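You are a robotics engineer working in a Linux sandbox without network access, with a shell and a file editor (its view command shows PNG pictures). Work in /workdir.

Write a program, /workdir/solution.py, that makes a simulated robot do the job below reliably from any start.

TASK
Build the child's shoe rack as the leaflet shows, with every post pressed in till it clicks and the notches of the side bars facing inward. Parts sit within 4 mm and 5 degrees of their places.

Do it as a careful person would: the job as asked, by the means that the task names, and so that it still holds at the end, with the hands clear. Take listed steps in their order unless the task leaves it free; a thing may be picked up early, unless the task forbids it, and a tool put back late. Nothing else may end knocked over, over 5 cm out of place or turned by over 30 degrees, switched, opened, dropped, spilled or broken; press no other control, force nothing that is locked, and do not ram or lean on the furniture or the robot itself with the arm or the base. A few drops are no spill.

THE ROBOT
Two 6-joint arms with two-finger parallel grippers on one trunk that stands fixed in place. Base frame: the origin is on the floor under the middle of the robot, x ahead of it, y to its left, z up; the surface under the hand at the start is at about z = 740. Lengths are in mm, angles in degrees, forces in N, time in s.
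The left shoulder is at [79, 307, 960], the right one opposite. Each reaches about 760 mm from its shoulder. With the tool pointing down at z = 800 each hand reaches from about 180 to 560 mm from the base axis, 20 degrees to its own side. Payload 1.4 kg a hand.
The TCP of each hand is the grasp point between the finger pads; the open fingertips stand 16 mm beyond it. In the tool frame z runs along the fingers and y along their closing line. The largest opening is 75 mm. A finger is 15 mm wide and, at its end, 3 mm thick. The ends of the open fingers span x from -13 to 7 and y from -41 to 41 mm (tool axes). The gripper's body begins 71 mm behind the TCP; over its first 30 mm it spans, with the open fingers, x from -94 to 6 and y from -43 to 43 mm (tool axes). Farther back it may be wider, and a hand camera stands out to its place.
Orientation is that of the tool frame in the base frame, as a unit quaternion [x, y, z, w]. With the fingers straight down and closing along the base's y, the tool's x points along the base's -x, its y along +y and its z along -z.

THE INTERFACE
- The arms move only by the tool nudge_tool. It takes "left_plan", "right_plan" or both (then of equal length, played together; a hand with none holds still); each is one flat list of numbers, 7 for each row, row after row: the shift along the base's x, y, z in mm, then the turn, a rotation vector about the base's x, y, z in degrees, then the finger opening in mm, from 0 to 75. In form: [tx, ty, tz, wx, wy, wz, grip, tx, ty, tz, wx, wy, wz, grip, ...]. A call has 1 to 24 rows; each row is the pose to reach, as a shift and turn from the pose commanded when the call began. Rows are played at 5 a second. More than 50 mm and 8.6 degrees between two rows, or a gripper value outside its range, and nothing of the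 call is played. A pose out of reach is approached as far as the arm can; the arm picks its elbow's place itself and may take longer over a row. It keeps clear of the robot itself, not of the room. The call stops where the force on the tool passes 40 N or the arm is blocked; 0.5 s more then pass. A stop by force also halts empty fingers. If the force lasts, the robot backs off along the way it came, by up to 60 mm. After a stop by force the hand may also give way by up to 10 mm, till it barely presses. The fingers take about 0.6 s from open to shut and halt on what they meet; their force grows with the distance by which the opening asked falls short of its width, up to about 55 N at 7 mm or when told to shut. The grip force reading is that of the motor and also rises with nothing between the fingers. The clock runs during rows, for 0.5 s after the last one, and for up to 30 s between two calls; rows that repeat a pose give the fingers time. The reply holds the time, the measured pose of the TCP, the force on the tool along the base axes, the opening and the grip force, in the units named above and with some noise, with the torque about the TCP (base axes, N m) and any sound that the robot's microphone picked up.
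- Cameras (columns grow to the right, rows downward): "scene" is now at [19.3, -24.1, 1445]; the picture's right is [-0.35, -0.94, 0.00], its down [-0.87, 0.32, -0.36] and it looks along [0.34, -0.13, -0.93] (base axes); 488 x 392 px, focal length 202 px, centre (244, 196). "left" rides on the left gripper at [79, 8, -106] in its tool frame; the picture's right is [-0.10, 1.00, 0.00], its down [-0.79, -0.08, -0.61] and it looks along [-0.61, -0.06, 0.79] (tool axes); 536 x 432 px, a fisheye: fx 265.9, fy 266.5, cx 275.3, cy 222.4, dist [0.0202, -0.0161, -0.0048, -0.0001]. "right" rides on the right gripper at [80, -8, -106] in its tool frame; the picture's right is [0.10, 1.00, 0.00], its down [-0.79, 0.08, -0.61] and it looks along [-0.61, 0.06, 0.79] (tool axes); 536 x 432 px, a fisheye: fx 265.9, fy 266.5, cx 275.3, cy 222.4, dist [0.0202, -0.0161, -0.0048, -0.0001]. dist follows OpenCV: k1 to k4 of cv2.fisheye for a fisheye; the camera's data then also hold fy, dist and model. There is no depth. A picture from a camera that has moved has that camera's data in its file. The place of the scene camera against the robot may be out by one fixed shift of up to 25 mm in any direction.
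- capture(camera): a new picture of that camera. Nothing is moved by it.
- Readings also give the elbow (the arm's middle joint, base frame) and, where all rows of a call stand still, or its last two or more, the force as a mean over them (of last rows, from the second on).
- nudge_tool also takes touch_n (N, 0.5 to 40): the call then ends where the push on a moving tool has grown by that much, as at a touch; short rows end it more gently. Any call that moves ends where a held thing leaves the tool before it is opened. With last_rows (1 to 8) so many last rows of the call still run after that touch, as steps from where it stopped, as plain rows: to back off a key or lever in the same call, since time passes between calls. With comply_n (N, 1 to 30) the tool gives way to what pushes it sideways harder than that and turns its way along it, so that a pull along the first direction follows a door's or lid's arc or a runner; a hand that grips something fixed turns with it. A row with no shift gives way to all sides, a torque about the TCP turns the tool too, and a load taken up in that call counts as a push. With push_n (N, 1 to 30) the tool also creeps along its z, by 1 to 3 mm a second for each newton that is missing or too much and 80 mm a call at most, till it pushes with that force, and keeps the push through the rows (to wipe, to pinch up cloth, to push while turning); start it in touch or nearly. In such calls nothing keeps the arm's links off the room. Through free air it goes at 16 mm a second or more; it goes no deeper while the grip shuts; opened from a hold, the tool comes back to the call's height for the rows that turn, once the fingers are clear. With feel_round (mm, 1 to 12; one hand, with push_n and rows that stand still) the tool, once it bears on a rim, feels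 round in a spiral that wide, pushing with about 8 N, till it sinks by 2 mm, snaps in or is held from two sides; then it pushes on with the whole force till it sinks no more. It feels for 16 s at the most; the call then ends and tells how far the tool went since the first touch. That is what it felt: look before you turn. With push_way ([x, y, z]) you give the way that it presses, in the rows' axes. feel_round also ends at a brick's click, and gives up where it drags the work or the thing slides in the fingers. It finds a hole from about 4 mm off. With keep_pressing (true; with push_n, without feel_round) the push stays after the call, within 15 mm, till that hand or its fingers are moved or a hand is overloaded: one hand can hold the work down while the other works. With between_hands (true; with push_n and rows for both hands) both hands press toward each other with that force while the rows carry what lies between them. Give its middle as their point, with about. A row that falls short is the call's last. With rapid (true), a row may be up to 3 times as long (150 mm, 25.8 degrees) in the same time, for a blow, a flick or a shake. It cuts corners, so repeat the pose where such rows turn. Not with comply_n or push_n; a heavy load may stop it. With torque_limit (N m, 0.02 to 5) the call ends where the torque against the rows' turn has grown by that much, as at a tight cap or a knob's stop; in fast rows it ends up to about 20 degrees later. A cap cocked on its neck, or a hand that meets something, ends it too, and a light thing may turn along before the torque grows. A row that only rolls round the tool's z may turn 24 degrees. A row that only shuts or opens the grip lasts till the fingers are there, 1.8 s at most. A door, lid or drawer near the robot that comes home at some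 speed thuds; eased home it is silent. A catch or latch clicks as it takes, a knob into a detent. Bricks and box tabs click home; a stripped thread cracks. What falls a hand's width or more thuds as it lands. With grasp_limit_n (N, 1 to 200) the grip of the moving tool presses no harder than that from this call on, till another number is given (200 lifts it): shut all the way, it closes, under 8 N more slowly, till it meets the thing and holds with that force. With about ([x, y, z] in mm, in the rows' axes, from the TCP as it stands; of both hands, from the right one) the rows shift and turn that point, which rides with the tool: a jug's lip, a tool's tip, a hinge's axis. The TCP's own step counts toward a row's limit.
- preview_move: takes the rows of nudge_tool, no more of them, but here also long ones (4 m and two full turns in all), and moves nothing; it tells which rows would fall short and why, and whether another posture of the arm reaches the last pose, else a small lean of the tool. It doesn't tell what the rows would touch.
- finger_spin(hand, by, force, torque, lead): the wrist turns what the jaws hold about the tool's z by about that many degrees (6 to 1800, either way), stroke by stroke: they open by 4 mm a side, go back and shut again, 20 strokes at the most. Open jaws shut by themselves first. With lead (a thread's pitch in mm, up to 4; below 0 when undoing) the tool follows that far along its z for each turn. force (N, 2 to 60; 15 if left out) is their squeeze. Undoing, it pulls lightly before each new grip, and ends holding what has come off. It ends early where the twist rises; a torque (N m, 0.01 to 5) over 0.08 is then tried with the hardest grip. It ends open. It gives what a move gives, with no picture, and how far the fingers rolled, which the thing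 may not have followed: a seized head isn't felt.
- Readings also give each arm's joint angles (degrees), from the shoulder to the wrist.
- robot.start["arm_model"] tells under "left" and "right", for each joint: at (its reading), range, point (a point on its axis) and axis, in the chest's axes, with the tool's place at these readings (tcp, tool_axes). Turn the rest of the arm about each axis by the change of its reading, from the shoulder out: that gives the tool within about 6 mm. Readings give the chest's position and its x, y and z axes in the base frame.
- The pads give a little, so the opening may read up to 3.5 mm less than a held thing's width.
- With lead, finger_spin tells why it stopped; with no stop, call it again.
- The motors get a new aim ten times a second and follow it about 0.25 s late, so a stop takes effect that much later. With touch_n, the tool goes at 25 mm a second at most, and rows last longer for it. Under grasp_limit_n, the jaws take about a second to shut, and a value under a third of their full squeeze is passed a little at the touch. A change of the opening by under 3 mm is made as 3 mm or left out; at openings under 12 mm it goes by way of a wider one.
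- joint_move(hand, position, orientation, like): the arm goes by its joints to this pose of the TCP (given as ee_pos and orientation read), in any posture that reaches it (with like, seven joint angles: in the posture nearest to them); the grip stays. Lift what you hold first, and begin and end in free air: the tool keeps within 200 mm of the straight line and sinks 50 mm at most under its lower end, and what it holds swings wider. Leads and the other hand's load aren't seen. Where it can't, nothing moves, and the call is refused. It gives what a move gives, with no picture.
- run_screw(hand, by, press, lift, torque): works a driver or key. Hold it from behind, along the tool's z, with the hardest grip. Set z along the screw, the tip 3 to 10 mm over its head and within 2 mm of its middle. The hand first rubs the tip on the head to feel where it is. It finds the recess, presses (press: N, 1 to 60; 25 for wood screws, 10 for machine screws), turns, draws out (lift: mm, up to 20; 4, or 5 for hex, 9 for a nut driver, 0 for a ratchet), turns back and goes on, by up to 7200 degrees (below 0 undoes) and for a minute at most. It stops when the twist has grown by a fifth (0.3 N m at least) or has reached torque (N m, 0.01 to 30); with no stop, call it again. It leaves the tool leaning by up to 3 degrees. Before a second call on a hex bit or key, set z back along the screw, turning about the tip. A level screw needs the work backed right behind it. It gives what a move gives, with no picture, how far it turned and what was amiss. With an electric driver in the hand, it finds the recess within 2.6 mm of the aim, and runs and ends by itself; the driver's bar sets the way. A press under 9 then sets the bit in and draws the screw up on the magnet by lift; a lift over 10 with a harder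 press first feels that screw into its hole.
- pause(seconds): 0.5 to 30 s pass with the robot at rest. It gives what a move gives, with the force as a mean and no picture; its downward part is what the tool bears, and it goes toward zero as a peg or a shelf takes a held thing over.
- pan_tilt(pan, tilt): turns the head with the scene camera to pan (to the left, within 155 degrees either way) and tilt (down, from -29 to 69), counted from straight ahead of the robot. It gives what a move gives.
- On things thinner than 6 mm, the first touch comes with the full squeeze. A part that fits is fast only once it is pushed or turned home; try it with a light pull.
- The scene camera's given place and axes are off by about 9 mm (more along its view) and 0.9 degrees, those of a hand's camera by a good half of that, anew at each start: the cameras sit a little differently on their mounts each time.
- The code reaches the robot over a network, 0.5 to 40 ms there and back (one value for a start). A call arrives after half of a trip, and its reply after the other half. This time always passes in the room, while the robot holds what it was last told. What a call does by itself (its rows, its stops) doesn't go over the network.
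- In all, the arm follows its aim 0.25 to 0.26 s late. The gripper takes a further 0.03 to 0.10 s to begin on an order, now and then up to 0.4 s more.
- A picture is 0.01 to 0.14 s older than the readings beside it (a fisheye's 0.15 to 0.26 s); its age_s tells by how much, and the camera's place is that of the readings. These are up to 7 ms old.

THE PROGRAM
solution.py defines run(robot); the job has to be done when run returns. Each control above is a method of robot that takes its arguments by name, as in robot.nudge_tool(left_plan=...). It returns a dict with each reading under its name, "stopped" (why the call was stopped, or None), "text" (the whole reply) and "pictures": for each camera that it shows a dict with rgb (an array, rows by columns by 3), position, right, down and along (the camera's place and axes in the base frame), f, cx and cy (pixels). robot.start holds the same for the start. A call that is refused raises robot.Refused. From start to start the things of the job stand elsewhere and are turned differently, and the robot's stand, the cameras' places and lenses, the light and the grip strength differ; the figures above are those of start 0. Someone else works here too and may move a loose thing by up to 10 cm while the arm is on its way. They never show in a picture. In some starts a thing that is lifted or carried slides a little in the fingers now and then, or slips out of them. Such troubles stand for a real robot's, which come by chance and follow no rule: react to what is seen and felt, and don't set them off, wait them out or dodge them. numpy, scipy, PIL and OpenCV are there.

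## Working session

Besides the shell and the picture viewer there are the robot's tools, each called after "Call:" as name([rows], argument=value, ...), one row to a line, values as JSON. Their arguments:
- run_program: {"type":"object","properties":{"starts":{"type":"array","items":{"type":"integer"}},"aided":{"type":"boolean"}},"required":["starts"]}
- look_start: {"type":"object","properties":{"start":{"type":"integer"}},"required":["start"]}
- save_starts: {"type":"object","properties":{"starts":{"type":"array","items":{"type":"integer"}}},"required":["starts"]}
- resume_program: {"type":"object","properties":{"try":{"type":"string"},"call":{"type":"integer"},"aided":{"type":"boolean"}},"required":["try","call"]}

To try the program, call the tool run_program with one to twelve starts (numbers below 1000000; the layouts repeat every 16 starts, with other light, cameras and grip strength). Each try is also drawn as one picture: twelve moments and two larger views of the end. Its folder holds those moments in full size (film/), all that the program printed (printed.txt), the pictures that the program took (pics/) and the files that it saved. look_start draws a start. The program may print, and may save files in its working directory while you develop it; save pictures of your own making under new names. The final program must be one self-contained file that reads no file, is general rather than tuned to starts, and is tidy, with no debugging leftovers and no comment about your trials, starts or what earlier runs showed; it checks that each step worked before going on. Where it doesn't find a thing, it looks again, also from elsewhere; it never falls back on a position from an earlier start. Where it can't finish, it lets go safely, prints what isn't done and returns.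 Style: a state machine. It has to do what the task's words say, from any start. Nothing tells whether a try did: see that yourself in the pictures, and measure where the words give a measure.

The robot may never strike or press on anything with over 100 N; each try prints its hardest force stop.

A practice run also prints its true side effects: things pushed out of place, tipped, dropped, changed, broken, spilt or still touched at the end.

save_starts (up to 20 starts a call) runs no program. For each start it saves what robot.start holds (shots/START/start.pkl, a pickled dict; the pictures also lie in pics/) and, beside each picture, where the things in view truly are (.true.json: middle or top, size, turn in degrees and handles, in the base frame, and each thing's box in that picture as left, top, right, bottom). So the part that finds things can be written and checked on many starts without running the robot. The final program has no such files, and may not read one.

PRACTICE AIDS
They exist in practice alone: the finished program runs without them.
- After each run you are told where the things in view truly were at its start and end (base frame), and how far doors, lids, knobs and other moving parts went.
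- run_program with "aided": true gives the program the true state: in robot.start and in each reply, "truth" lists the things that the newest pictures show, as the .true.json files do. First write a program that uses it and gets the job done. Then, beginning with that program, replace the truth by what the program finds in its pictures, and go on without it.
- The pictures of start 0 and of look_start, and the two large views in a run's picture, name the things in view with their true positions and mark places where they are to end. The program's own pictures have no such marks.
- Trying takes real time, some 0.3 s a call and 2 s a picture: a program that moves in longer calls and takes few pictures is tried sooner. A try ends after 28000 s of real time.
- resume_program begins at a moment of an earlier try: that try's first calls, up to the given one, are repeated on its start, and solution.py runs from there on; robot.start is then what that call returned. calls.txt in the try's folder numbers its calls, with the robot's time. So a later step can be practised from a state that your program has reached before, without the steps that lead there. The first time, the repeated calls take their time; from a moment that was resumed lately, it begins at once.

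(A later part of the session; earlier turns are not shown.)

```bash
cd /workdir && cat src/h_job.py
```

```text
# ---------------------------------------------------------------- the job

FORCES = {POST: (16, 20, 24, 28), MIDDLE_BAR: (10,), TOP_BAR: (10,), RAIL: (4,)}
RAIL_ENTRY = turn("y", -90) @ at(6.5 - RAIL.length / 2, 0, 3) @ turn("y", -3) @ at(RAIL.length / 2) @ turn("y", 90)
PECKS = np.vstack([0 * UP, 3 * RING[[0, 12, 4, 16, 8, 20]]])


class Seat:
    """Where a part belongs on the shelf, and how deep it goes in. It is done once a click or a look has borne that out."""

    def __init__(self, name, kind, T, depth):
        self.name, self.kind, self.pose, self.depth = name, kind, T, depth
        self.part, self.done, self.doubtful = None, False, False
        self.tries = self.presses = self.relays = self.checks = self.troubles = 0

    def empty(self):
        self.part, self.done, self.doubtful, self.presses = None, False, False, 0


def leaflet():
    """The steps of the leaflet, each a list of seats. The shelf's x points to the robot's left, its y toward the robot."""
    steps = []
    for storey, (level, bar) in enumerate((("lower", MIDDLE_BAR), ("upper", TOP_BAR))):
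        up = at(0, 0, storey * STOREY)
        sides, rows = (("left", 1), ("right", -1)), (("far", -1), ("middle", 0), ("near", 1))
        steps.append([Seat(f"{level} {row} {side} post", POST, up @ at(x * SOCKET_X, y * SOCKET_Y, POST_MIDDLE), 18)
                      for row, y in rows if y for side, x in sides])
        steps.append([Seat(f"{side} {bar.name}", bar, up @ at(x * SOCKET_X, 0, BAR_FOOT) @ turn("z", 90 + 90 * x), 18)
                      for side, x in sides])
        steps.append([Seat(f"{level} {row} rail", RAIL, up @ at(0, y * NOTCH_PITCH, RAIL_MIDDLE) @ turn("y", 90), 15)
                      for row, y in rows])
    return steps


def feet(kind, T):
    """The lower end of an upright part, or both ends of a level one."""
    ends = apply(T, kind.ends)
    return ends[ends[:, 2] < ends[:, 2].min() + 50]


class Job:
    """The state machine. Each state is a method that returns the name of the next, or raises Trouble."""

    PATIENCE = 10
    PARKS = {"left": tool([300, 470, 1020], 35, 10), "right": tool([300, -470, 1020], -35, 10)}

    def __init__(self, robot):
        self.robot, self.belief, self.arms = robot, Belief(robot.start), {}
        self.room, self.sight = Room(self.belief), Sight(self.belief)
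        self.planner = Planner(self.belief, self.room, self.sight, robot.start)
        for hand in HANDS:
            self.arms[hand] = Arm(robot, hand, self.belief, self.arms)
            self.sight.find_fingers(hand, [View(hand, robot.start["pictures"][hand])])
        self.steps = leaflet()
        self.seat, self.move, self.later_seat, self.stowed = self.steps[0][0], None, None, []
        self.zones, self.reviews, self.way_back = {}, [], None

    def run(self, state="survey"):
        while state:
            try:
                state = getattr(self, state)()
            except Exception as trouble:
                print(f"{self.seat.name}, {state}: {trouble}")
                if state == "finish":
                    return
                if state in ("pick", "hand_over", "set_down", "fit", "lay"):
                    self.planner.shun(self.move, 6 if isinstance(trouble, NoWay) else 1)
                if state in ("fit", "lay", "secure", "press") and not isinstance(trouble, NoWay):
                    self.belief.shelf.misses = max(self.belief.shelf.misses, 1)
                self.seat.troubles += 1
                state = "finish" if self.seat.troubles > self.PATIENCE else "recover"

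    # Getting about.

    def claim(self, hand, T, force=0):
        """The room that an arm needs at T; to press, it has to aim far below."""
        kin = self.belief.kin[hand]
        q = kin.inverse(T)
        bend = self.arms[hand].bend(q, T[:3, 3], -force * UP)
        return self.room.body(hand, q + np.outer([0, 0.35, 0.7, 1.05], bend), 40, self.belief.held(hand)).reshape(-1, 4)

    def reach(self, hand, T, opening=None, way=None, claim=None):
        """Takes a hand to T, exactly if the way in is given. The other hand makes room, also for what is claimed."""
        belief, arm, other = self.belief, self.arms[hand], OTHER[hand]
        q = arm.kin.inverse(T)
        if arm.kin.margin(q) < 1:
            raise NoWay("a pose is out of reach")
        width = max(arm.width, opening or 0)
        may_park = not belief.held(other) and norm(between(belief.tool(other), self.PARKS[other])[:3]) > 60
        needed = np.vstack([self.claim(hand, T)] + ([] if claim is None else [claim]))
        crowded = may_park and ball_gaps(needed, self.room.body(other, belief.angles(other), WIDE)) < 40
        vias = None if crowded else self.room.route(hand, q, width)
        if vias is None and may_park and T is not self.PARKS[hand]:
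            self.reach(other, self.PARKS[other])
        if vias is None:
            vias = self.room.route(hand, q, width)
        if vias is None:
            raise NoWay(f"the {hand} arm finds no free way")
        if opening:
            arm.opening = opening
        if way is None:
            arm.travel([*vias, q])
        else:
            arm.settle(T, way, vias)
        self.check_load(hand)

    def write_off(self, part):
        """The part is not where it was believed to be: it will have to be looked for."""
        for seat in itertools.chain(*self.steps):
            if seat.part is part:
                seat.empty()
        self.belief.lose(part)

    def check_load(self, hand):
        part = self.belief.held(hand)
        if part and self.arms[hand].width < part.kind.width - 7:
            self.write_off(part)
            raise Trouble(f"the {part.kind.name} has slipped out of the fingers")

    def let_go(self, move, way):
        arm = self.arms[move.hand]
        arm.grip(move.opening)
        arm.withdraw(-way, HOVER)

    # Looking.

    def look(self, hand):
        """Takes a picture, corrects the belief by it, and looks in it for whatever is missing or has been moved."""
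        belief = self.belief
        self.arms[hand].wait()
        view = self.sight.view(hand, self.robot.capture(camera=hand)["pictures"][hand])
        self.sight.follow_known(view)
        self.sight.discover(view, (self.room.window - 480, self.room.window + 10))
        for thing in belief.known():
            patience = 1 if thing.kind is RAIL and not thing.seen else 3
            if thing.misses >= patience and thing.kind.width and not (thing.built or thing.hand):
                self.write_off(thing)
        if self.room.low is not None:
            self.room.take_stock()
        return view

    def look_at(self, hand, points, distance, **wishes):
        T = self.planner.lookout(hand, points, distance, **wishes)
        if T is None:
            return None
        try:
            self.reach(hand, T, WIDE)
        except NoWay:
            return None
        return self.look(hand)

    def look_over(self, hand, zone):
        """Looks at a patch of the table, each time from another side."""
        points = np.array([[min(zone[0] + x, self.room.window), zone[1] + y, TABLE + 20]
                           for x in (-110, 0, 110) for y in (-110, 0, 110)])
        view = self.look_at(hand, points, 330, unlike=self.zones[zone])
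        self.zones[zone].append(self.belief.camera(hand)[:3, 3])
        return view

    def misfit(self, part, place):
        """From each foot of a part to where it belongs."""
        gaps = feet(part.kind, place)[None] - feet(part.kind, self.belief.where(part))[:, None]
        return gaps[np.arange(len(gaps)), norm(gaps).argmin(1)]

    def unsure(self, part, axes=slice(0, 2)):
        """How well the feet of a part are known against the shelf, in mm: sideways unless other axes are named."""
        T = self.belief.where(part)
        doubt = self.belief.doubt(part, self.belief.thing_moves(self.belief.shelf))
        return max(np.sqrt(np.diag(carried(doubt, T, at(*foot)))[axes].sum()) for foot in feet(part.kind, T))

    def watch(self, hand, part, **wishes):
        """The hand looks at the feet of a post or bar, and at what bears them.

        It does so from the side, along the jaws if the part is held; but from above at a bar that may sit askew.
        """
        T = self.belief.where(part)
        across = self.belief.tool(part.hand)[:3, 1] if part.hand else T[:3, 0]
        if part.kind in BARS and self.unsure(part) > 2.5:
            across = 2 * UP
        rises, distance = ((-25, 0, 15), 210) if part.kind is POST else ((-100, -25, 0, 15), 240)
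        points = np.vstack([feet(part.kind, T) + rise * UP for rise in rises])
        return self.look_at(hand, points, distance, across=across, part=part, **wishes)

    def find_ends(self, hand, rail):
        """A rail that lies about is looked at from close above, till it is known where it ends."""
        eyes = []
        for way in (1, -1, 1, -1):
            if rail.pose is not None and self.unsure(rail) > 3:
                points = apply(rail.pose, np.outer(RAIL.length / 2 + np.array([-60, -30, 0, 20]), way * UP))
                self.look_at(hand, points, 190, across=2 * UP, unlike=eyes, part=rail)
                eyes.append(self.belief.camera(hand)[:3, 3])
        if rail.pose is not None and self.unsure(rail) > 6 + 2 * self.seat.troubles:
            self.write_off(rail)
        if rail.pose is None:
            raise Trouble("the ends of the rail are not to be seen")

    def poll_rails(self, seats):
        """For both halves of the rail in each seat, the sum of what views from several sides say for and against it."""
        belief, eyes, votes = self.belief, [], np.zeros((len(seats), 2))
        for rise, hand in itertools.product((0.9, 0.65, 2.5, 1.2), HANDS):
            halves = [[apply(belief.shelf.pose @ seat.pose, np.outer([50, 140], way)) for way in (UP, -UP)] for seat in seats]
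            points = np.array(halves)[(votes > -0.5) & (votes < 0.1)].reshape(-1, 3)
            if not len(points):
                break
            view = self.look_at(hand, points, 250, across=3 * unit(belief.shelf.pose[:3, 1] + rise * UP), unlike=eyes)
            eyes.append(belief.camera(hand)[:3, 3])
            if view and not belief.shelf.misses:
                votes += [self.sight.vote_on_rail(view, seat.part, belief.shelf.pose @ seat.pose) for seat in seats]
        return votes

    # Taking hold.

    def take_hold(self, move):
        """Comes up to a part, looks whether it still is where it was, and grips it."""
        belief, arm, part = self.belief, self.arms[move.hand], move.part
        way = way_in(move.action, move.tool)
        T = moved_with(part.kind, move.place, belief.where(part), move.tool)
        claim = self.claim(move.hand, T, FORCES[part.kind][-1] * (move.action == "press"))
        self.reach(move.hand, shifted(T, -HOVER * way), move.opening, way, claim)
        if not part.base:
            self.belief.unsettle(part)
        seen = part.seen
        self.look(move.hand)
        if part.pose is not None and part.seen == seen and (part.misses or not part.built):
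            self.reach(move.hand, shifted(T, -(HOVER + 35) * way), way=way)
            self.look(move.hand)
        if part.pose is None or part.misses:
            if part.pose is not None and not part.hand and not self.belief.shelf.misses:
                self.write_off(part)
            raise Trouble(f"the {part.kind.name} is not where it was")
        before, T = T, moved_with(part.kind, move.place, belief.where(part), move.tool)
        if norm(between(before, T) * [1, 1, 1, 60, 60, 60]) > 22:
            raise Trouble(f"the {part.kind.name} has been moved")
        for _ in range(3):
            arm.settle(T, way)
            if norm(between(belief.tool(move.hand), T)[:3]) < 2.5:
                break
        arm.grip(0)
        if not -3.6 < self.spare_width(move.hand, part) < 4.5 + 2 * self.seat.troubles:
            self.let_go(move, way)
            if not part.hand:
                self.write_off(part)
            raise Trouble(f"the fingers have not closed on the {part.kind.name} as expected")

    def spare_width(self, hand, part):
        """How much wider the jaws stand than the part is believed to be between them."""
        across = np.abs(self.belief.tool(hand)[:3, 1] @ self.belief.where(part)[:3, :3])
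        return self.arms[hand].width - (part.kind.width if part.kind.round or across[0] > across[2] else BAR_HEIGHT)

    def lay_in_jaws(self, part):
        """The jaws have squared the part up, unless their opening shows that it sits askew."""
        if self.spare_width(part.hand, part) < -0.3:
            self.belief.clamp(part)
        else:
            self.belief.loosen(part, self.belief.tool(part.hand), spread(2.5, 4))
            self.look(part.hand)

    # Putting in.

    def goal(self, place, shift):
        """The pose of the hand that brings its part to a shifted place, both given in the shelf's axes."""
        move, place = self.move, self.belief.shelf.pose @ shifted(place, shift)
        return moved_with(move.part.kind, move.tool @ move.part.pose, place, move.tool)

    def come_over(self, place):
        """Brings the held part over its seat and looks at the rack from that hand. Returns the room that the arm needs."""
        move, seat = self.move, self.seat
        claim = self.claim(move.hand, self.goal(seat.pose, 0), FORCES[seat.kind][-1])
        self.reach(move.hand, self.goal(place, (seat.depth + 28) * UP), way=-UP, claim=claim)
        if seat.tries:
            self.lay_in_jaws(move.part)
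        self.belief.unsettle(move.part)
        self.belief.unsettle(self.belief.shelf, 0.4)
        self.look(move.hand)
        return claim

    def check_goal(self):
        move, T = self.move, self.goal(self.seat.pose, 0)
        if self.belief.shelf.misses:
            raise Trouble("the shelf is not where it was")
        cost = self.planner.rate(move.hand, T[None], move.opening, "fit", move.part)[0]
        if norm(between(move.tool, T)[:3]) > 25 or np.isinf(cost):
            raise Trouble(f"the {move.part.kind.name} or the shelf has moved")

    def hover(self, place, height, good, lined_up=False):
        """Settles at a height over a place till the held part is in line with it, to about so many mm."""
        hand, part = self.move.hand, self.move.part
        for again in range(4):
            off = norm(self.misfit(part, self.belief.shelf.pose @ place)[:, :2]).max()
            if (again or lined_up) and off < good + 0.15 * again:
                break
            self.arms[hand].settle(self.goal(place, height * UP), -UP)
            self.check_load(hand)

    def height(self, place=None):
        """How far the held part is above its seat, or another place on the shelf, on the whole."""
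        return -self.misfit(self.move.part, self.belief.shelf.pose @ (self.seat.pose if place is None else place))[:, 2].mean()

    def lower(self, place, height):
        """Lowers the held part from a height into its seat; whether it went in. A post first feels for its socket."""
< truncated lines 301-428 >
... in the leaflet's order, and the part and hand for it."""
        if self.room.low is None:
            return "survey"
        if self.belief.shelf.misses:
            return "review"
        if any(self.belief.held(hand) for hand in HANDS):
            return "carry"
        seats = next((left for left in ([s for s in step if not s.done] for step in self.steps) if left), None)
        if not seats:
            return "finish"
        self.seat = min(seats, key=lambda seat: (seat.part is None) != (seat.kind is RAIL))
        self.planner.venture(self.seat.troubles)
        if any(t.pose is None and t.searches < 2 for t in self.belief.things):
            return "search"
        if self.seat.part:
            return {POST: "press", RAIL: "check_rails"}.get(self.seat.kind, "check_bar")
        self.later_seat, self.move = self.rescue() or (None, None)
        if self.move:
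            return "pick"
        parts = self.loose(self.seat.kind)
        parts = [part for part in parts if part.base is self.belief.shelf] or parts
        if not parts:
            return "search"
        surcharges = self.planner.standing_aside(parts, self.loose(MIDDLE_BAR)) if self.seat.kind is POST else None
        self.seat, self.move = self.planner.pick(parts, seats if self.seat.kind in BARS else [self.seat], surcharges)[0]
        if np.isinf(self.move.cost):
            if any(t.pose is None for t in self.belief.of(self.seat.kind)):
                return "search"
            raise Trouble(f"no hand can bring a {self.seat.kind.name} there")
        return "pick"

    def review(self):
        """Looks at the shelf from above, where it may have been pushed."""
        shelf = self.belief.shelf
        free = [hand for hand in HANDS if not self.belief.held(hand)]
        hand = free[len(self.reviews) % len(free)]
        self.belief.unsettle(shelf, 2)
        points = apply(shelf.pose, [(1.2 * x, 1.5 * y, 20) for x, y in SOCKETS + [(0, 0)]])
        self.look_at(hand, points, 350, unlike=self.reviews[-4:])
        self.reviews.append(self.belief.camera(hand)[:3, 3])
        if shelf.misses:
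            raise Trouble("the shelf is not where it was")
        return "choose"

    def search(self):
        """Looks over the table for a missing part, first where it was last seen."""
        part = min((t for t in self.belief.things if t.pose is None), key=lambda t: t.searches)
        part.searches += 1
        self.seat.troubles += part.searches % 4 == 0
        if self.seat.troubles > self.PATIENCE:
            raise Trouble(f"no {self.seat.kind.name} is to be found")
        self.zones.setdefault(tuple(part.last_seen), [])
        zone = min(self.zones, key=lambda z: norm(z - part.last_seen) + 130 * len(self.zones[z]))
        self.look_over("left" if zone[1] + 30 * (-1) ** part.searches > 0 else "right", zone)
        return "choose"

    def pick(self):
        move = self.move
        if move.part.kind is RAIL and not move.part.base:
            self.find_ends(move.hand, move.part)
        self.take_hold(move)
        store = move.part.base
        way_back = move._replace(action="set_down", place=move.part.pose, tool=self.belief.tool(move.hand))
        self.way_back = None if store is self.belief.shelf else way_back
        self.belief.hand_to(move.part, move.hand)
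        if store:
            self.belief.unsettle(store, 0.6)
        self.arms[move.hand].withdraw(UP, HOVER)
        self.check_load(move.hand)
        self.lay_in_jaws(move.part)
        return "carry"

    def carry(self):
        part = next(self.belief.held(hand) for hand in HANDS if self.belief.held(hand))
        if part.kind is self.seat.kind:
            self.move = self.planner.carry(part, self.seat)
        else:
            self.move = self.planner.stow(part, self.later_seat, self.future_of(part.kind)[1])
        if np.isinf(self.move.cost):
            self.lay_aside(part)
            raise Trouble(f"the {part.kind.name} is held so that it can't be fitted")
        self.seat.relays += self.move.action != "fit"
        if self.seat.relays > 6:
            self.seat.relays -= 3
            raise Trouble(f"the {part.kind.name} is passed on again and again")
        return "lay" if self.move.action == "fit" and part.kind is RAIL else self.move.action

    def hand_over(self):
        move, part = self.move, self.move.part
        self.reach(move.hand, move.tool)
        self.belief.unsettle(part)
        self.look(move.hand)
        self.take_hold(move.partner)
        self.belief.hand_to(part, move.partner.hand)
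        self.let_go(move, way_in("meet", move.tool))
        self.check_load(move.partner.hand)
        self.lay_in_jaws(part)
        return "carry"

    def set_down(self):
        """Stands a bar on the table, or lays a rail back where it was, to take it anew."""
        belief, move, part = self.belief, self.move, self.move.part
        self.reach(move.hand, shifted(move.tool, HOVER * UP), way=-UP, claim=self.claim(move.hand, move.tool))
        self.belief.unsettle(part)
        self.look(move.hand)
        T = shifted(move.place @ inv(part.pose), -UP)
        if part.kind in BARS and self.room.clearance(move.hand, belief.kin[move.hand].inverse(T), move.opening) < -4:
            raise Trouble("the bar has slid in the fingers")
        self.arms[move.hand].settle(T, -UP)
        noise = carried(spread([2, 2, 0.2], [0.2, 0.2, 2]), at(*move.place[:3, 3]), move.place)
        belief.put(part, move.place, noise, belief.shelf)
        part.base = None
        self.let_go(move, way_in("pick", move.tool))
        return "choose"

    def fit(self):
        """Lines the held post or bar up over its seat by both cameras, and lowers it in; if need be, a little aside."""
        move, seat, part = self.move, self.seat, self.move.part
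        claim, watcher, eyes = self.come_over(seat.pose), OTHER[move.hand], []
        for _ in range(3):
            seen = part.seen
            self.watch(watcher, part, unlike=eyes, avoid=claim)
            eyes.append(self.belief.camera(watcher)[:3, 3])
            if part.seen > seen and self.unsure(part) < 1.6 and self.unsure(part, [2]) < 3:
                break
        if self.unsure(part) > 2.8 + 0.5 * seat.troubles:
            raise Trouble(f"the {part.kind.name} and its seat are not seen well enough")
        self.check_goal()
        height = seat.depth + np.clip(4 + 2 * self.unsure(part, [2]), 7, 15)
        self.hover(seat.pose, height, 1.0)
        self.belief.unsettle(part, 0.3)
        self.look(move.hand)
        self.look(watcher)
        self.arms[move.hand].take_clicks()
        seat.tries += 1
        for peck in PECKS if part.kind is POST else [0.6 * PECKS[max(seat.tries - 2, 0) % len(PECKS)]]:
            self.hover(shifted(seat.pose, peck), height, 1.0, not peck.any())
            if self.lower(shifted(seat.pose, peck), height):
                return "secure"
            if part.kind in BARS:
                self.level_out()
            self.arms[move.hand].withdraw(UP, height - self.height() + 8)
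            self.belief.unsettle(part, 0.5)
            self.look(watcher)
        raise Trouble(f"the {part.kind.name} doesn't go in")

    def lay(self):
        """A rail goes in with one end first and slides to the back of that notch; then it is levelled and centred.

        One that touches too early, or stays too high, has slid in the fingers: it is laid back and taken anew.
        """
        seat, arm = self.seat, self.arms[self.move.hand]
        may_return = self.way_back and self.way_back.hand == arm.hand and seat.tries % 5 < 3
        place = shifted(seat.pose, [0, (0, 0, 0, 3, -3)[seat.tries % 5], 0])
        entry, height = place @ RAIL_ENTRY, seat.depth + 11
        self.come_over(entry)
        self.check_goal()
        self.hover(entry, height, 2.0)
        seat.tries += 1
        arm.glide(self.goal(entry, -0.5 * UP), -UP, height, 4.5)
        if self.height(entry) < 4 + seat.tries or not may_return:
            arm.shove(self.goal(entry, [-12, 0, 0]))
            arm.shove(self.goal(place, [-4, 0, -2]))
            if self.height() < 11:
                touch = (inv(self.belief.shelf.pose) @ self.belief.where(self.move.part) - place)[0, 3]
                arm.shove(self.goal(place, [touch + 2.8, 0, 2]))
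                return "secure"
        if not may_return:
            raise Trouble("the rail doesn't go in")
        arm.withdraw(UP, HOVER)
        self.move = self.way_back
        return "set_down"

    def secure(self):
        """The part is in its seat: it is pressed home, and the hand lets go."""
        belief, move, seat, part = self.belief, self.move, self.seat, self.move.part
        if part.kind is not RAIL:
            self.push_home(move.hand)
        if part.kind is POST and not seat.done and (seat.tries < 3 or not self.is_seen_in()):
            seat.empty()
            belief.unsettle(part, 2)
            raise Trouble("the post hasn't clicked")
        belief.put(part, belief.shelf.pose @ seat.pose, SEATED, belief.shelf)
        seat.part, part.built, part.odds = part, True, np.array([9.0, 0, 0, 0])
        self.planner.shunned.clear()
        self.let_go(move, way_in("pick", move.tool))
        belief.unsettle(belief.shelf, 1 if part.kind is RAIL else 0.5)
        return "choose"

    def press(self):
        """Takes hold of a post that has not clicked, or of a bar that stands too high, and presses it again."""
        seat = self.seat
        if seat.presses >= (5 if seat.kind is POST else 3):
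            seat.done = seat.doubtful = True
            return "choose"
        move = self.move = self.planner.easiest(seat.part, "press")
        if np.isinf(move.cost):
            raise Trouble("no hand can press it")
        self.take_hold(move)
        self.push_home(move.hand)
        if not seat.done:
            self.planner.shun(move, 4)
        self.let_go(move, -UP)
        return "choose"

    def check_bar(self):
        """Measures whether a bar has sunk all the way onto both its posts."""
        belief, seat, bar = self.belief, self.seat, self.seat.part
        belief.put(bar, belief.shelf.pose @ seat.pose, spread([1, 1, 4], [2, 1, 0.5]), belief.shelf)
        watcher, eyes = OTHER[self.move.hand], []
        self.look(watcher)
        for hand in (watcher, OTHER[watcher], watcher):
            heights = -self.misfit(bar, belief.shelf.pose @ seat.pose)[:, 2]
            if bar.misses or self.unsure(bar, [2]) > 1.5 or heights.max() > 3 or heights.min() < -6:
                self.watch(hand, bar, unlike=eyes)
                eyes.append(belief.camera(hand)[:3, 3])
        if bar.misses > 2 and not belief.shelf.misses:
            self.write_off(bar)
            raise Trouble(f"the {bar.kind.name} is not on its posts")
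        if heights.min() < -6:
            belief.loosen(bar, bar.pose @ at(*bar.kind.ends[heights.argmax()]), spread(1, [2, 3, 7]))
            bar.built = False
            seat.empty()
            for hand in HANDS:
                self.watch(hand, bar)
            raise Trouble(f"the {bar.kind.name} hangs on one post")
        if heights.max() > 3:
            return "press"
        belief.put(bar, belief.shelf.pose @ seat.pose, SEATED, belief.shelf)
        seat.done = True
        return "choose"

    def check_rails(self):
        """Looks whether the rails lie in their notches. One that rides on a bar, or is gone, is to be laid anew."""
        belief = self.belief
        seats = [seat for step in self.steps if self.seat in step for seat in step if not seat.done]
        astray = []
        for seat, (left, right) in zip(seats, self.poll_rails(seats) < -0.35):
            seat.checks += 1
            seat.done, seat.doubtful = not (left or right) or seat.checks > 3, left or right
            if not seat.done:
                lean, rail = int(left) - int(right), seat.part
                place = shifted(seat.pose, [4 * lean, 0, 12 - 5 * abs(lean)]) @ turn("y", -2.5 * lean)
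                belief.put(rail, belief.shelf.pose @ place, spread([2.5, 5, 2], [1.8, 1, 0.1]), belief.shelf)
                rail.built = False
                seat.empty()
                astray.append(seat)
        if astray:
            self.seat = astray[0]
            for hand in HANDS:
                self.look(hand)
            raise Trouble("the rail doesn't lie in its notches")
        return "choose"

    def recover(self):
        """Frees the hands from wherever they are, so that the job can be planned anew."""
        for hand, arm in self.arms.items():
            self.check_load(hand)
            part = self.belief.held(hand)
            if not part and not 0 < arm.opening < arm.width + 6:
                arm.grip(arm.opening or max(36, arm.width + 20))
            gap = self.room.clearance(hand, self.belief.angles(hand), arm.width, part)
            if gap < 10:
                near_other = gap < self.room.clearance(hand, self.belief.angles(hand), arm.width, part, alone=True)
                with contextlib.suppress(Trouble):
                    arm.withdraw(-self.belief.tool(hand)[:3, 2] if near_other else UP, 45)
        return "choose"

    def lay_aside(self, part):
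        """Lowers a held part onto a free place on the table, and lets go."""
        hand, room = part.hand, self.room
        kin = self.belief.kin[hand]
        for x, y, azimuth, tilt in self.planner.random.uniform([*room.low, -90, 0], [*room.high, 90, 45], (400, 4)):
            T = tool([x, y, TABLE], azimuth, tilt)
            balls = np.vstack([moved_balls(T @ part.pose, part.kind.balls), moved_balls(T, hand_balls(40)[0])])
            T = shifted(T, (TABLE + 2 - np.min(balls[:, 2] - balls[:, 3])) * UP)
            q = kin.inverse(np.array([shifted(T, rise * UP) for rise in (0, 15, HOVER)]))
            if kin.margin(q).min() > 8 and room.clearance(hand, q[1:], 40, part, alone=True).min() > 14:
                self.reach(hand, shifted(T, HOVER * UP), way=-UP, claim=self.claim(hand, T))
                self.arms[hand].settle(T, -UP)
                self.write_off(part)
                self.let_go(Move(0, "set_down", hand, part, None, T, 40), -UP)
                return

    def finish(self):
        """Puts down what is still held, takes the hands away and says what is not done."""
        for hand in HANDS:
            try:
                self.recover()
                if self.belief.held(hand):
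                    self.lay_aside(self.belief.held(hand))
                self.reach(hand, self.PARKS[hand])
            except Trouble as trouble:
                print(f"the {hand} hand is not parked: {trouble}")
        missing = [seat.name + " (in, but perhaps not home)" * bool(seat.part)
                   for step in self.steps for seat in step if seat.doubtful or not seat.done]
        print("Not done: " + ", ".join(missing) if missing else "The rack is built.")


def run(robot):
    Job(robot).run()
```

```bash
cd /workdir && sed -n 298,432p src/h_job.py
```

```text
    def lower(self, place, height):
        """Lowers the held part from a height into its seat; whether it went in. A post first feels for its socket."""
        arm, seat = self.arms[self.move.hand], self.seat
        if seat.kind is POST:
            arm.glide(self.goal(place, (seat.depth - 10) * UP), -UP, height - seat.depth + 10, 4.5)
            height = seat.depth - 10
            if self.height() > height + 5:
                return False
        arm.glide(self.goal(place, -0.5 * UP), -UP, height, 4.5)
        if seat.kind is POST:
            return arm.clicks or self.height() < 7
        return self.is_seen_in() or self.push_on(8) or seat.tries > 2 and self.push_on(13)

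    def push_on(self, force):
        """Pushes a bar that has caught on its way down the posts; whether that brings it home."""
        belief, arm = self.belief, self.arms[self.move.hand]
        gaps = self.misfit(self.move.part, belief.shelf.pose @ self.seat.pose)
        if belief.shelf.misses or norm(gaps[:, :2]).max() > 6 or np.ptp(gaps[:, 2]) > 8:
            return False
        arm.press(arm.q, belief.tool(arm.hand)[:3, 3], force)
        arm.relax(arm.q)
        return self.is_seen_in()

    def level_out(self):
        """A bar that has tipped on one post would wedge if it were pulled straight up; so its low end is lifted first."""
        heights = -self.misfit(self.move.part, self.belief.shelf.pose @ self.seat.pose)[:, 2]
        if 4 < np.ptp(heights) < 25 and not self.belief.shelf.misses:
            self.arms[self.move.hand].shove(self.goal(self.seat.pose, (heights.max() + 3) * UP))

    def is_seen_in(self):
        """Whether the held part has sunk into its seat; it may have tipped or missed, which only a picture tells."""
        belief, part = self.belief, self.move.part
        belief.jolt(part.hand)
        belief.unsettle(part, 0.6)
        belief.unsettle(belief.shelf, 0.4)
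        self.look(OTHER[part.hand])
        belief.jolt(part.hand)
        gaps = self.misfit(part, belief.shelf.pose @ self.seat.pose) * ([3, 3, 1] if part.kind is POST else [0.65, 0.65, 1])
        return norm(gaps).max() < 7.5 and not belief.shelf.misses

    def push_home(self, hand):
        """Presses a post ever harder till it clicks; a bar only needs a light push."""
        arm, seat = self.arms[hand], self.seat
        q, seat.presses = arm.q, seat.presses + 1
        try:
            for force in FORCES[seat.kind]:
                if not arm.clicks:
                    arm.press(q, self.belief.tool(hand)[:3, 3], force)
        except Trouble as trouble:
            print(f"{seat.name}: {trouble}")
        seat.done = arm.take_clicks() > 0 and seat.kind is POST
        self.belief.unsettle(self.belief.shelf, 0.7)
        try:
            arm.relax(q)
        except Trouble:
            with contextlib.suppress(Trouble):
                self.reach(OTHER[hand], self.PARKS[OTHER[hand]])
            with contextlib.suppress(Trouble):
                arm.relax(q)

    # Thinking ahead.

    def future_of(self, kind):
        """The seats for a kind of bar; and which seats will be filled, and which loose kinds used up, by its turn."""
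        step = next(i for i, step in enumerate(self.steps) if step[0].kind is kind)
        filled = [seat for seat in itertools.chain(*self.steps[:step]) if not seat.part]
        return self.steps[step], (filled, (POST, MIDDLE_BAR) if kind is TOP_BAR else ())

    def loose(self, *kinds):
        return [t for t in self.belief.of(*kinds) if t.pose is not None and not t.built]

    def rescue(self):
        """A seat and a move that takes up its bar ahead of its turn, or None.

        A bar is moved if the growing rack would put it out of reach, or if, once its posts are in,
        it would have to be set down and taken anew.
        """
        for kind in BARS:
            bars, (seats, future) = self.loose(kind), self.future_of(kind)
            due = future[0] == self.steps[self.steps.index(seats) - 1]
            with self.room.foreseen(*future):
                later = [self.planner.easiest(bar, "pick").cost for bar in bars if future[0]]
            urgent = [bar for bar, cost in zip(bars, later) if self.stowed.count(bar) < 3
                      and (due or cost > self.planner.easiest(bar, "pick").cost + 5)]
            with self.room.foreseen(*future):
                plans = self.planner.pick(bars, seats) if urgent else ()
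            for seat, plan in plans:
                if plan.part in urgent and plan.cost > self.planner.CHEAP:
                    move = self.planner.stow(plan.part, seat, future)
                    if move.cost < plan.cost + (1.5 if due else -3):
                        self.stowed.append(plan.part)
                        return seat, move
        return None

    # The states.

    def survey(self):
        """Finds the shelf from the head, then the other things and the arms' errors from the hands."""
        belief, room = self.belief, self.room
        for hand in HANDS:
            self.reach(hand, self.PARKS[hand], WIDE)
        for head in (None, (0, 58), (-15, 66), (15, 50)):
            if head:
                self.robot.pan_tilt(pan=head[0], tilt=head[1])
            overview = self.sight.view("scene", self.robot.capture(camera="scene")["pictures"]["scene"])
            self.sight.discover(overview, (150, 700))
            if belief.shelf.pose is not None:
                break
        else:
            raise Trouble("the shelf is not to be seen")
        room.window, room.leaflet_end = self.sight.back_of_table(overview) + [-15, 15]
        x, y = belief.shelf.pose[:2, 3]
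        zones = [(x, y + 130), (x - 90, y + 330), (x + 100, y + 330), (x, y - 130), (x - 60, y - 330), (x + 60, y - 330),
                 (x, y + 500), (x - 130, y), (x + 130, y)]
        self.zones = {zone: [] for zone in zones}
        for hand, tour in (("left", zones[:3]), ("right", zones[3:6])):
            views = [view for view in (self.look_over(hand, zone) for zone in tour) if view]
            if not views or not self.sight.find_fingers(hand, views):
                raise Trouble(f"the {hand} camera doesn't make out its fingers")
        for zone in zones[6:] + zones[:3]:
            if len(belief.known()) < len(KIT):
                self.look_over("left" if zone[1] >= y else "right", zone)
        if any(store.pose is None for store in belief.of(*STORES)):
            raise Trouble("the post block or the rail holder is not to be seen")
        room.window, room.leaflet_end = self.sight.back_of_table(overview) + [-8, 8]
        room.take_stock()
        return "choose"

    def choose(self):
        """Picks the next seat in the leaflet's order, and the part and hand for it."""
        if self.room.low is None:
            return "survey"
        if self.belief.shelf.misses:
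            return "review"
```

```bash
cd /workdir && cat src/f_arm.py
```

```text
# ---------------------------------------------------------------- driving an arm

class Arm:
    """One soft arm. Each joint stops short of its aim by a band of friction, and each call blurs the aim a little.

    A small Kalman filter keeps track of the aim's error (a twist), the bands' widths and their middles.
    """

    STIFFNESS = np.array([80, 80, 80, 10, 10, 10]) * 1000.0
    FRICTION = np.array([0.3, 0.45, 1.05, 1.3, 1.0, 0.75]) * DEG
    PLAY_TAKEN = np.array([0.15, 0.6, 0.5, 0.6, 0.5, 0.4]) * DEG
    LEAST_RUN = np.array([0.4, 0.8, 0.8, 1, 1, 1]) * DEG
    RUN_UP = 18.0

    def __init__(self, robot, hand, belief, arms):
        self.robot, self.hand, self.belief, self.arms = robot, hand, belief, arms
        self.kin = belief.kin[hand]
        self.friction, self.middle = self.FRICTION.copy(), np.zeros(6)
        self.P = np.diag(np.r_[np.zeros(6), 0.25 * self.FRICTION, 0.12 * self.FRICTION] ** 2)
        self.sides, self.opening, self.clicks, self.creeping = np.ones(6), WIDE, 0, False
        self.read(robot.start)
        self.restart()
        belief.moved(hand, self.q, np.zeros(6), self.width)

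    def read(self, reply):
        """Takes the joint angles, sharpened by the finer reading of the tool's pose."""
        q = np.array(reply[self.hand + "_joint angles"])[JOINTS] * DEG
        T = pose(Rotation.from_quat(reply[self.hand + "_orientation"]).as_matrix(), reply[self.hand + "_ee_pos"])
        weights = np.array([10, 10, 10, 1000, 1000, 1000.0])
        A = self.kin.jacobian(q, T[:3, 3]) * weights[:, None]
        miss = weights * between(self.kin.forward(q), T)
        self.q = q + np.linalg.solve(A.T @ A + np.eye(6) / (0.03 * DEG) ** 2, A.T @ miss)
        self.width = reply[self.hand + "_grip_width"]

    def take_clicks(self):
        clicks, self.clicks = self.clicks, 0
        return clicks

    def restart(self):
        """After a stop, and at the start, the arm aims at about where it is."""
        self.aim = self.q.copy()
        self.P[:6, :6] += spread(6, 1.5)

    # From the wanted readings to the aims.

    def band(self, q):
        return self.friction + np.eye(6)[1] * 0.085 * DEG * abs(self.kin.weight_torque(q)[1])

    def bend(self, q, point, force):
        """How far the joints give when the tool exerts a force at a point."""
        return force @ self.kin.jacobian(q, point)[:3] / self.STIFFNESS

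    def rest(self, q):
        """The aim that keeps the joints at q in the middle of their bands."""
        load = self.belief.held(self.hand)
        if not load:
            return q + self.middle
        return q + self.middle + self.bend(q, (self.kin.forward(q) @ load.pose)[:3, 3], load.kind.weight * UP)

    def aim_for(self, q, sides):
        return self.rest(q) + sides * self.band(q)

    def reading_for(self, q, sides):
        """The readings at which the joints truly stand at q."""
        if not np.isfinite(q).all():
            raise Trouble("a pose is out of reach")
        return q - self.belief.joint_error(self.hand, q, sides)

    def direction(self, start, end):
        """The side toward which each joint goes; one that hardly moves keeps its side."""
        return np.where(np.abs(end - start) > 0.12 * DEG, np.sign(end - start), self.sides)

    # Playing them.

    def play(self, aims, blur=None):
        """Moves through the aims. With blur, how exactly a joint ends at its band's edge, the filter learns from it."""
        began, aims = self.q, np.clip(aims, *(self.kin.limits + [0.5 * DEG, -0.5 * DEG]).T)
        rows = [row for start, end in zip([self.aim, *aims], aims) for row in self.steps(start, end)]
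        for i in range(0, len(rows), 24):
            self.send(rows[i:i + 24])
        if blur:
            self.learn(began, rows, blur)
        self.belief.moved(self.hand, self.q, self.lean(), self.width)

    def steps(self, start, end):
        """The fewest even steps from one aim to another that a row may take."""
        for count in itertools.count(int(np.abs(end - start).max() / DEG / 7) + 1):
            rows = np.linspace(start, end, count + 1)
            T = self.kin.forward(rows)
            turns = norm(logm(T[1:, :3, :3] @ np.swapaxes(T[:-1, :3, :3], 1, 2)))
            if norm(np.diff(T[:, :3, 3], axis=0)).max() < 40 and turns.max() < 7.5 * DEG:
                return rows[1:]

    def lean(self):
        return np.clip((self.aim - self.rest(self.q)) / self.PLAY_TAKEN, -1, 1)

    def send(self, rows):
        here = self.kin.forward(self.aim)
        plan = [np.r_[between(here, T) / [1, 1, 1, DEG, DEG, DEG], self.opening] for T in self.kin.forward(np.array(rows))]
        plan = {self.hand + "_plan": np.ravel(plan).tolist()}
        try:
            if np.abs(np.array(rows) - self.aim).max() > 15 * DEG and "short" in self.robot.preview_move(**plan)["text"]:
                raise NoWay("the robot would not follow the way")
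            reply = self.robot.nudge_tool(**plan)
        except self.robot.Refused as refusal:
            raise Trouble(f"a move was refused: {refusal}") from refusal
        short = re.search(r"out of reach[^\n]*?row (\d+)", reply["text"])
        self.aim, self.creeping = rows[int(short[1]) - 1 if short else -1], True
        self.P[:6, :6] += spread(10, 2.5) if short else spread(0.35, 0.08)
        self.heed(reply)
        if short:
            raise Trouble("a move fell short")

    def wait(self):
        """An arm goes on creeping for a moment after a move, and a picture is older than its readings."""
        if any(arm.creeping for arm in self.arms.values()):
            self.heed(self.robot.pause(seconds=0.5))
        for arm in self.arms.values():
            arm.creeping = False

    def heed(self, reply):
        self.clicks += sum(len(re.findall("snap|click", line)) for line in reply["text"].splitlines() if "heard" in line)
        for arm in self.arms.values():
            arm.read(reply)
            if reply["stopped"]:
                arm.restart()
            self.belief.moved(arm.hand, arm.q, self.belief.lean[arm.hand], arm.width)
        if reply["stopped"]:
            raise Trouble(reply["stopped"])

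    def learn(self, q, rows, blur):
        """Compares how far the joints lag behind their aim with what was expected."""
        band, offset, run = self.band(self.q), self.rest(self.q) - self.q, np.zeros(6)
        for aim in rows:
            step = np.clip(q, aim - offset - band, aim - offset + band) - q
            q, run = q + step, np.where(step * run < 0, 0, run) + step
        lag = self.aim - offset - self.q
        driven = (np.abs(run) > 0.25 * DEG) & ((self.aim - offset - q) * np.sign(run) > 0.9 * band)
        sides = np.where(driven, np.sign(run), np.sign(lag) * (np.abs(lag) > band))
        surprise = np.where(sides != 0, lag - sides * band, 0)
        T = self.kin.forward(self.q)
        J = self.kin.jacobian(self.q, T[:3, 3])
        J = np.linalg.inv(np.vstack([J[:3], T[:3, :3].T @ J[3:]]))
        if np.abs(surprise).max() > 1.5 * DEG:
            self.P[:6, :6] += spread(15, 4)
        H = np.hstack([-J, np.diag(sides), np.eye(6)])
        noise = J @ spread(0.45, 0.05) @ J.T + np.diag(np.where(sides != 0, blur * self.FRICTION, 10 * DEG) ** 2)
        gain = self.P @ H.T @ np.linalg.inv(H @ self.P @ H.T + noise)
        step = gain @ surprise
        self.P -= gain @ H @ self.P
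        self.P[6:, 6:] += np.diag(np.tile(0.015 * self.FRICTION, 2) ** 2)
        self.aim = self.aim + J @ step[:6]
        self.friction, self.middle = self.friction + step[6:12], self.middle + step[12:]

    # Kinds of move.

    def leg(self, start, goal):
        """Aims for a quick move from one true posture to another."""
        self.sides = self.direction(start, goal)
        first, last = (self.aim_for(self.reading_for(q, self.sides), self.sides) for q in (start, goal))
        return [first + 0.1 * (last - first), last, last]

    def legs(self, postures):
        postures = [self.belief.angles(self.hand), *postures]
        return [aim for start, goal in zip(postures, postures[1:]) for aim in self.leg(start, goal)]

    def travel(self, postures):
        aims = self.legs(postures)
        self.play(aims + aims[-1:], 0.3)

    def settle(self, T, way, vias=()):
        """Comes to rest exactly at T: each joint makes its last run from a known side, as for going on along the way."""
        goal, before = self.kin.inverse(np.array([T, shifted(T, -self.RUN_UP * way)]))
        sides = self.direction(before, goal)
        lead = sides * np.maximum(np.abs(np.nan_to_num(goal - before)), self.LEAST_RUN)
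        end = self.reading_for(goal, sides)
        aims = self.legs([*vias, goal - lead])[:-2]
        aims += [self.aim_for(end - lead, self.sides)] * 2
        self.sides = sides
        self.play(aims + [self.aim_for(end - k * lead, sides) for k in (2 / 3, 1 / 3, 0, 0, 0)], 0.08)

    def glide(self, T, way, length, step=8.0, blur=None):
        """Goes in a straight line along the way, for the given length, to T."""
        left = np.linspace(length, 0, int(length / step) + 2)
        postures = self.kin.inverse(np.array([shifted(T, -d * way) for d in left]))
        sides = self.sides = self.direction(postures[0], postures[-1])
        aims = []
        for q in postures[1:]:
            q = self.reading_for(q, sides)
            aims.append(np.where((q - self.q) * sides > 0.03 * DEG, self.aim_for(q, sides), self.aim_for(self.q, 0.6 * sides)))
        self.play(aims + aims[-1:], blur)

    def withdraw(self, way, length):
        """Backs off in a straight line, as far as the arm reaches; once more if it has stayed well short."""
        start, lengths = self.belief.tool(self.hand), np.linspace(0, length, 7)
        reached = self.kin.margin(self.kin.inverse(np.array([shifted(start, d * way) for d in lengths])), 9) > 0
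        length = lengths[np.cumprod(reached).sum() - 1] * reached[0]
        for _ in range(2):
            left = length - between(start, self.belief.tool(self.hand))[:3] @ way
            if left > 10:
                self.glide(shifted(start, length * way), way, left, 12, 0.3)

    def shove(self, T):
        """Makes for T, and leans on whatever holds the hand back."""
        first, last, _ = self.legs([self.kin.inverse(T)])
        self.play([*np.linspace(first, last, 4), last])

    def press(self, q, point, force):
        """Pushes straight down at a point, from the readings q at which the push is nil."""
        bend, band = self.bend(q, point, -force * UP), self.band(q)
        aim = q + self.middle + bend + np.clip(2 * bend / band, -1, 1) * band
        self.play([self.aim + k * (aim - self.aim) for k in (0.25, 0.5, 0.75, 1, 1, 1)])

    def relax(self, q):
        aim = q + self.middle
        self.play([self.aim + k * (aim - self.aim) for k in (1 / 3, 2 / 3, 1, 1)])

    def grip(self, opening):
        self.opening = opening
        self.play([self.aim] * 2)
        if self.width < opening - 6:
            self.play([self.aim] * 4)
```

```bash
cd /workdir && grep -n "def \|^class " src/d_sight.py src/b_shapes.py src/c_belief.py src/e_room.py src/g_plan.py
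```

```text
src/d_sight.py:3:def stand_out(rgb, colour):
src/d_sight.py:17:def sample(image, uv):
src/d_sight.py:23:class View:
src/d_sight.py:26:    def __init__(self, name, picture):
src/d_sight.py:37:    def pixels(self, P):
src/d_sight.py:45:    def cover(self, mask, points, grow):
src/d_sight.py:51:    def cover_hand(self, mount, opening):
src/d_sight.py:60:    def shows(self, P, mask=None):
src/d_sight.py:65:    def signal(self, colour):
src/d_sight.py:71:    def slopes(self):
src/d_sight.py:76:    def contrast(self, uv, normal, colour):
src/d_sight.py:81:    def linearise(self, X, points, out):
src/d_sight.py:92:    def edges(self, uv, normal, colour, reach, faint):
src/d_sight.py:94:        def profile(offsets):
src/d_sight.py:108:    def rod_sides(self, X, points, side, doubt):
src/d_sight.py:113:        def pixel_step(way):
src/d_sight.py:136:    def rod_end(self, X, rim, reach):
src/d_sight.py:154:class Fit:
src/d_sight.py:157:    def __init__(self, X, information, slope, share, count):
src/d_sight.py:161:class Sight:
src/d_sight.py:164:    def __init__(self, belief):
src/d_sight.py:168:    def view(self, name, picture):
src/d_sight.py:176:    def surroundings(self, name, but=(), camera=None):
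src/d_sight.py:184:    def unhidden(points, beside, colour, things, arms):
src/d_sight.py:206:    def outline(self, view, kind, X, surroundings):
src/d_sight.py:214:    def search(self, view, kind, X, doubt, points, out):
src/d_sight.py:219:        def scattered(width):
src/d_sight.py:236:    def fit(self, view, kind, start, doubt, surroundings, own=False):
src/d_sight.py:284:    def fit_rod(view, kind, X, doubt, points, ends):
src/d_sight.py:294:        def best_twist():
src/d_sight.py:308:    def fit_known(self, view, thing):
src/d_sight.py:310:        def attempt():
src/d_sight.py:327:    def follow(self, view, thing):
src/d_sight.py:346:    def least_share(thing):
src/d_sight.py:350:    def follow_all(self, view, things):
src/d_sight.py:354:        def prominence(thing):
src/d_sight.py:360:    def follow_known(self, view):
src/d_sight.py:372:    def tell_flip(self, view, bar, X):
src/d_sight.py:392:    def vote_on_rail(self, view, rail, T):
src/d_sight.py:409:    def from_above(self, view, height, xs, ys):
src/d_sight.py:415:    def bare(self, view, thing):
src/d_sight.py:427:    def before_shelf(self, view, P):
src/d_sight.py:432:    def candidates(self, view, thing, depths, level):
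src/d_sight.py:463:    def propped(self, thing, frame, camera):
src/d_sight.py:477:    def locate(self, view, thing, flat):
src/d_sight.py:504:    def is_plausible(self, view, kind, X):
src/d_sight.py:520:    def slide(view, X):
src/d_sight.py:533:    def lying_doubt(kind, mm):
src/d_sight.py:537:    def discover(self, view, depths):
src/d_sight.py:566:    def shows_in(self, view, part, T):
src/d_sight.py:572:    def stock(self, view, store):
src/d_sight.py:583:    def restock(self, view, store):
src/d_sight.py:592:    def taken(self, thing, T, but=None):
src/d_sight.py:598:    def back_of_table(self, view):
src/d_sight.py:600:        def step(lines, places):
src/d_sight.py:616:    def find_fingers(self, hand, views):
src/d_sight.py:622:        def strength(uv, normal, used):
src/b_shapes.py:6:def spaced(a, b, step):
src/b_shapes.py:13:def cast_balls(balls, eye, rays):
src/b_shapes.py:22:class Shape:
src/b_shapes.py:25:    def __init__(self, boxes=(), tubes=(), domes=(), holes=(), step=5.0):
src/b_shapes.py:44:    def outline(self, eye, focal):
src/b_shapes.py:69:    def cast(self, eye, rays):
src/b_shapes.py:87:    def shows_hole(self, eye, rays):
src/b_shapes.py:93:    def distance(self, points):
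src/b_shapes.py:102:class Rod(Shape):
src/b_shapes.py:105:    def __init__(self, radius, length):
src/b_shapes.py:109:    def outline(self, eye, focal):
src/b_shapes.py:133:class Kind:
src/b_shapes.py:139:    def __init__(self, name, shape, colour, axis, rests, width=0.0, weight=0.0, footprint=None, solid=None):
src/b_shapes.py:152:def bar_shape(capped):
src/b_shapes.py:163:def shelf_shape():
src/b_shapes.py:169:def holder_shape():
src/b_shapes.py:175:def bar_rests(height):
src/b_shapes.py:210:def finger_at(z):
src/b_shapes.py:214:def finger_edges():
src/b_shapes.py:224:def hand_balls(opening):
src/b_shapes.py:238:def moved_balls(T, balls):
src/b_shapes.py:243:def ball_gaps(a, b):
src/b_shapes.py:253:def arm_balls(kin, q, opening):
src/c_belief.py:3:class Thing:
src/c_belief.py:6:    def __init__(self, kind, slot):
src/c_belief.py:15:class Belief:
src/c_belief.py:26:    def __init__(self, start):
src/c_belief.py:42:    def of(self, *kinds):
src/c_belief.py:45:    def known(self):
src/c_belief.py:48:    def held(self, hand):
src/c_belief.py:51:    def group(self, thing):
src/c_belief.py:57:    def moved(self, hand, q, lean, opening):
src/c_belief.py:68:    def jolt(self, hand, size=1.0):
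src/c_belief.py:73:    def distrust(self, hand):
src/c_belief.py:77:    def head_at(self, T):
src/c_belief.py:82:    def error_terms(self, hand, q, lean):
src/c_belief.py:86:    def joint_error(self, hand, q, lean):
src/c_belief.py:89:    def angles(self, hand):
src/c_belief.py:92:    def tool(self, hand):
src/c_belief.py:95:    def arm(self, hand):
src/c_belief.py:100:    def camera(self, name):
src/c_belief.py:103:    def where(self, thing):
src/c_belief.py:106:    def hand_moves(self, hand):
src/c_belief.py:113:    def camera_moves(self, name):
src/c_belief.py:118:    def thing_moves(self, thing):
src/c_belief.py:123:    def doubt(self, thing, moves):
src/c_belief.py:130:    def observe(self, residual, information, slope):
src/c_belief.py:150:    def observe_thing(self, name, thing, fit):
src/c_belief.py:151:        def residual():
src/c_belief.py:157:    def observe_mount(self, hand, mount, information, slope):
src/c_belief.py:162:    def derive(self, thing, A, noise):
src/c_belief.py:168:    def put(self, thing, T, noise, base=None):
src/c_belief.py:177:    def loosen(self, thing, frame, covariance):
src/c_belief.py:184:    def unsettle(self, thing, size=1.0):
src/c_belief.py:193:    def hand_to(self, thing, hand):
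src/c_belief.py:199:    def clamp(self, thing):
src/c_belief.py:213:    def weigh_flips(self, bar, evidence):
src/c_belief.py:219:    def lose(self, thing):
src/e_room.py:3:class Room:
src/e_room.py:8:    def __init__(self, belief):
src/e_room.py:16:    def foreseen(self, filled, gone):
src/e_room.py:24:    def obstacles(self, ignore):
src/e_room.py:28:    def take_stock(self):
src/e_room.py:35:    def trunk(P):
src/e_room.py:40:    def walls(self, P):
src/e_room.py:46:    def unknown(self, P):
src/e_room.py:54:    def distances(self, balls, ignore=()):
src/e_room.py:69:    def body(self, hand, q, opening, load=None):
src/e_room.py:78:    def own_gap(self, hand, q, balls):
src/e_room.py:88:    def leeway(self, hand, q, opening):
src/e_room.py:95:    def clearances(self, hand, q, opening, load=None, ignore=(), alone=False):
src/e_room.py:106:    def clearance(self, *args, **kwargs):
src/e_room.py:109:    def stops(self, kin, ends, count):
src/e_room.py:126:    def route(self, hand, goal, opening):
src/e_room.py:136:        def apart(a, b):
src/e_room.py:139:        def free(q, allowance):
src/g_plan.py:9:def pinch(point, azimuth, tilt, depth):
src/g_plan.py:14:def rod_grasps(opening, rows):
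src/g_plan.py:19:def bar_grasps(opening, rows):
src/g_plan.py:47:def moved_with(kind, old, new, T):
src/g_plan.py:55:def way_in(purpose, T):
src/g_plan.py:63:class Planner:
src/g_plan.py:69:    def __init__(self, belief, room, sight, start):
src/g_plan.py:77:    def venture(self, troubles):
src/g_plan.py:81:    def shun(self, move, cost):
src/g_plan.py:85:    def rate(self, hand, T, opening, purpose, part):
src/g_plan.py:111:    def options(self, hand, part, grasps, places, purpose, used=True):
src/g_plan.py:121:    def stations(self, kind):
src/g_plan.py:132:    def spots(self, part):
src/g_plan.py:145:    def apart(kind, grasps):
src/g_plan.py:152:    def relays(self, part, grasps, value, wanted, spots, stations):
src/g_plan.py:182:    def helps(self, part):
src/g_plan.py:189:    def seatings(self, part, grasps, seat):
src/g_plan.py:200:    def pick(self, parts, seats, surcharges=None):
src/g_plan.py:210:        def share_out():
src/g_plan.py:224:    def carry(self, part, seat):
src/g_plan.py:235:    def present_grasp(part):
src/g_plan.py:238:    def holds(self, part, grasps, purpose):
src/g_plan.py:247:    def easiest(self, part, purpose):
src/g_plan.py:250:    def makeshifts(self, part):
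src/g_plan.py:256:    def standing_aside(self, posts, bars):
src/g_plan.py:268:    def stow(self, bar, seat, future):
src/g_plan.py:291:    def lookout(self, hand, points, distance, across=None, unlike=(), avoid=None, part=None):
```

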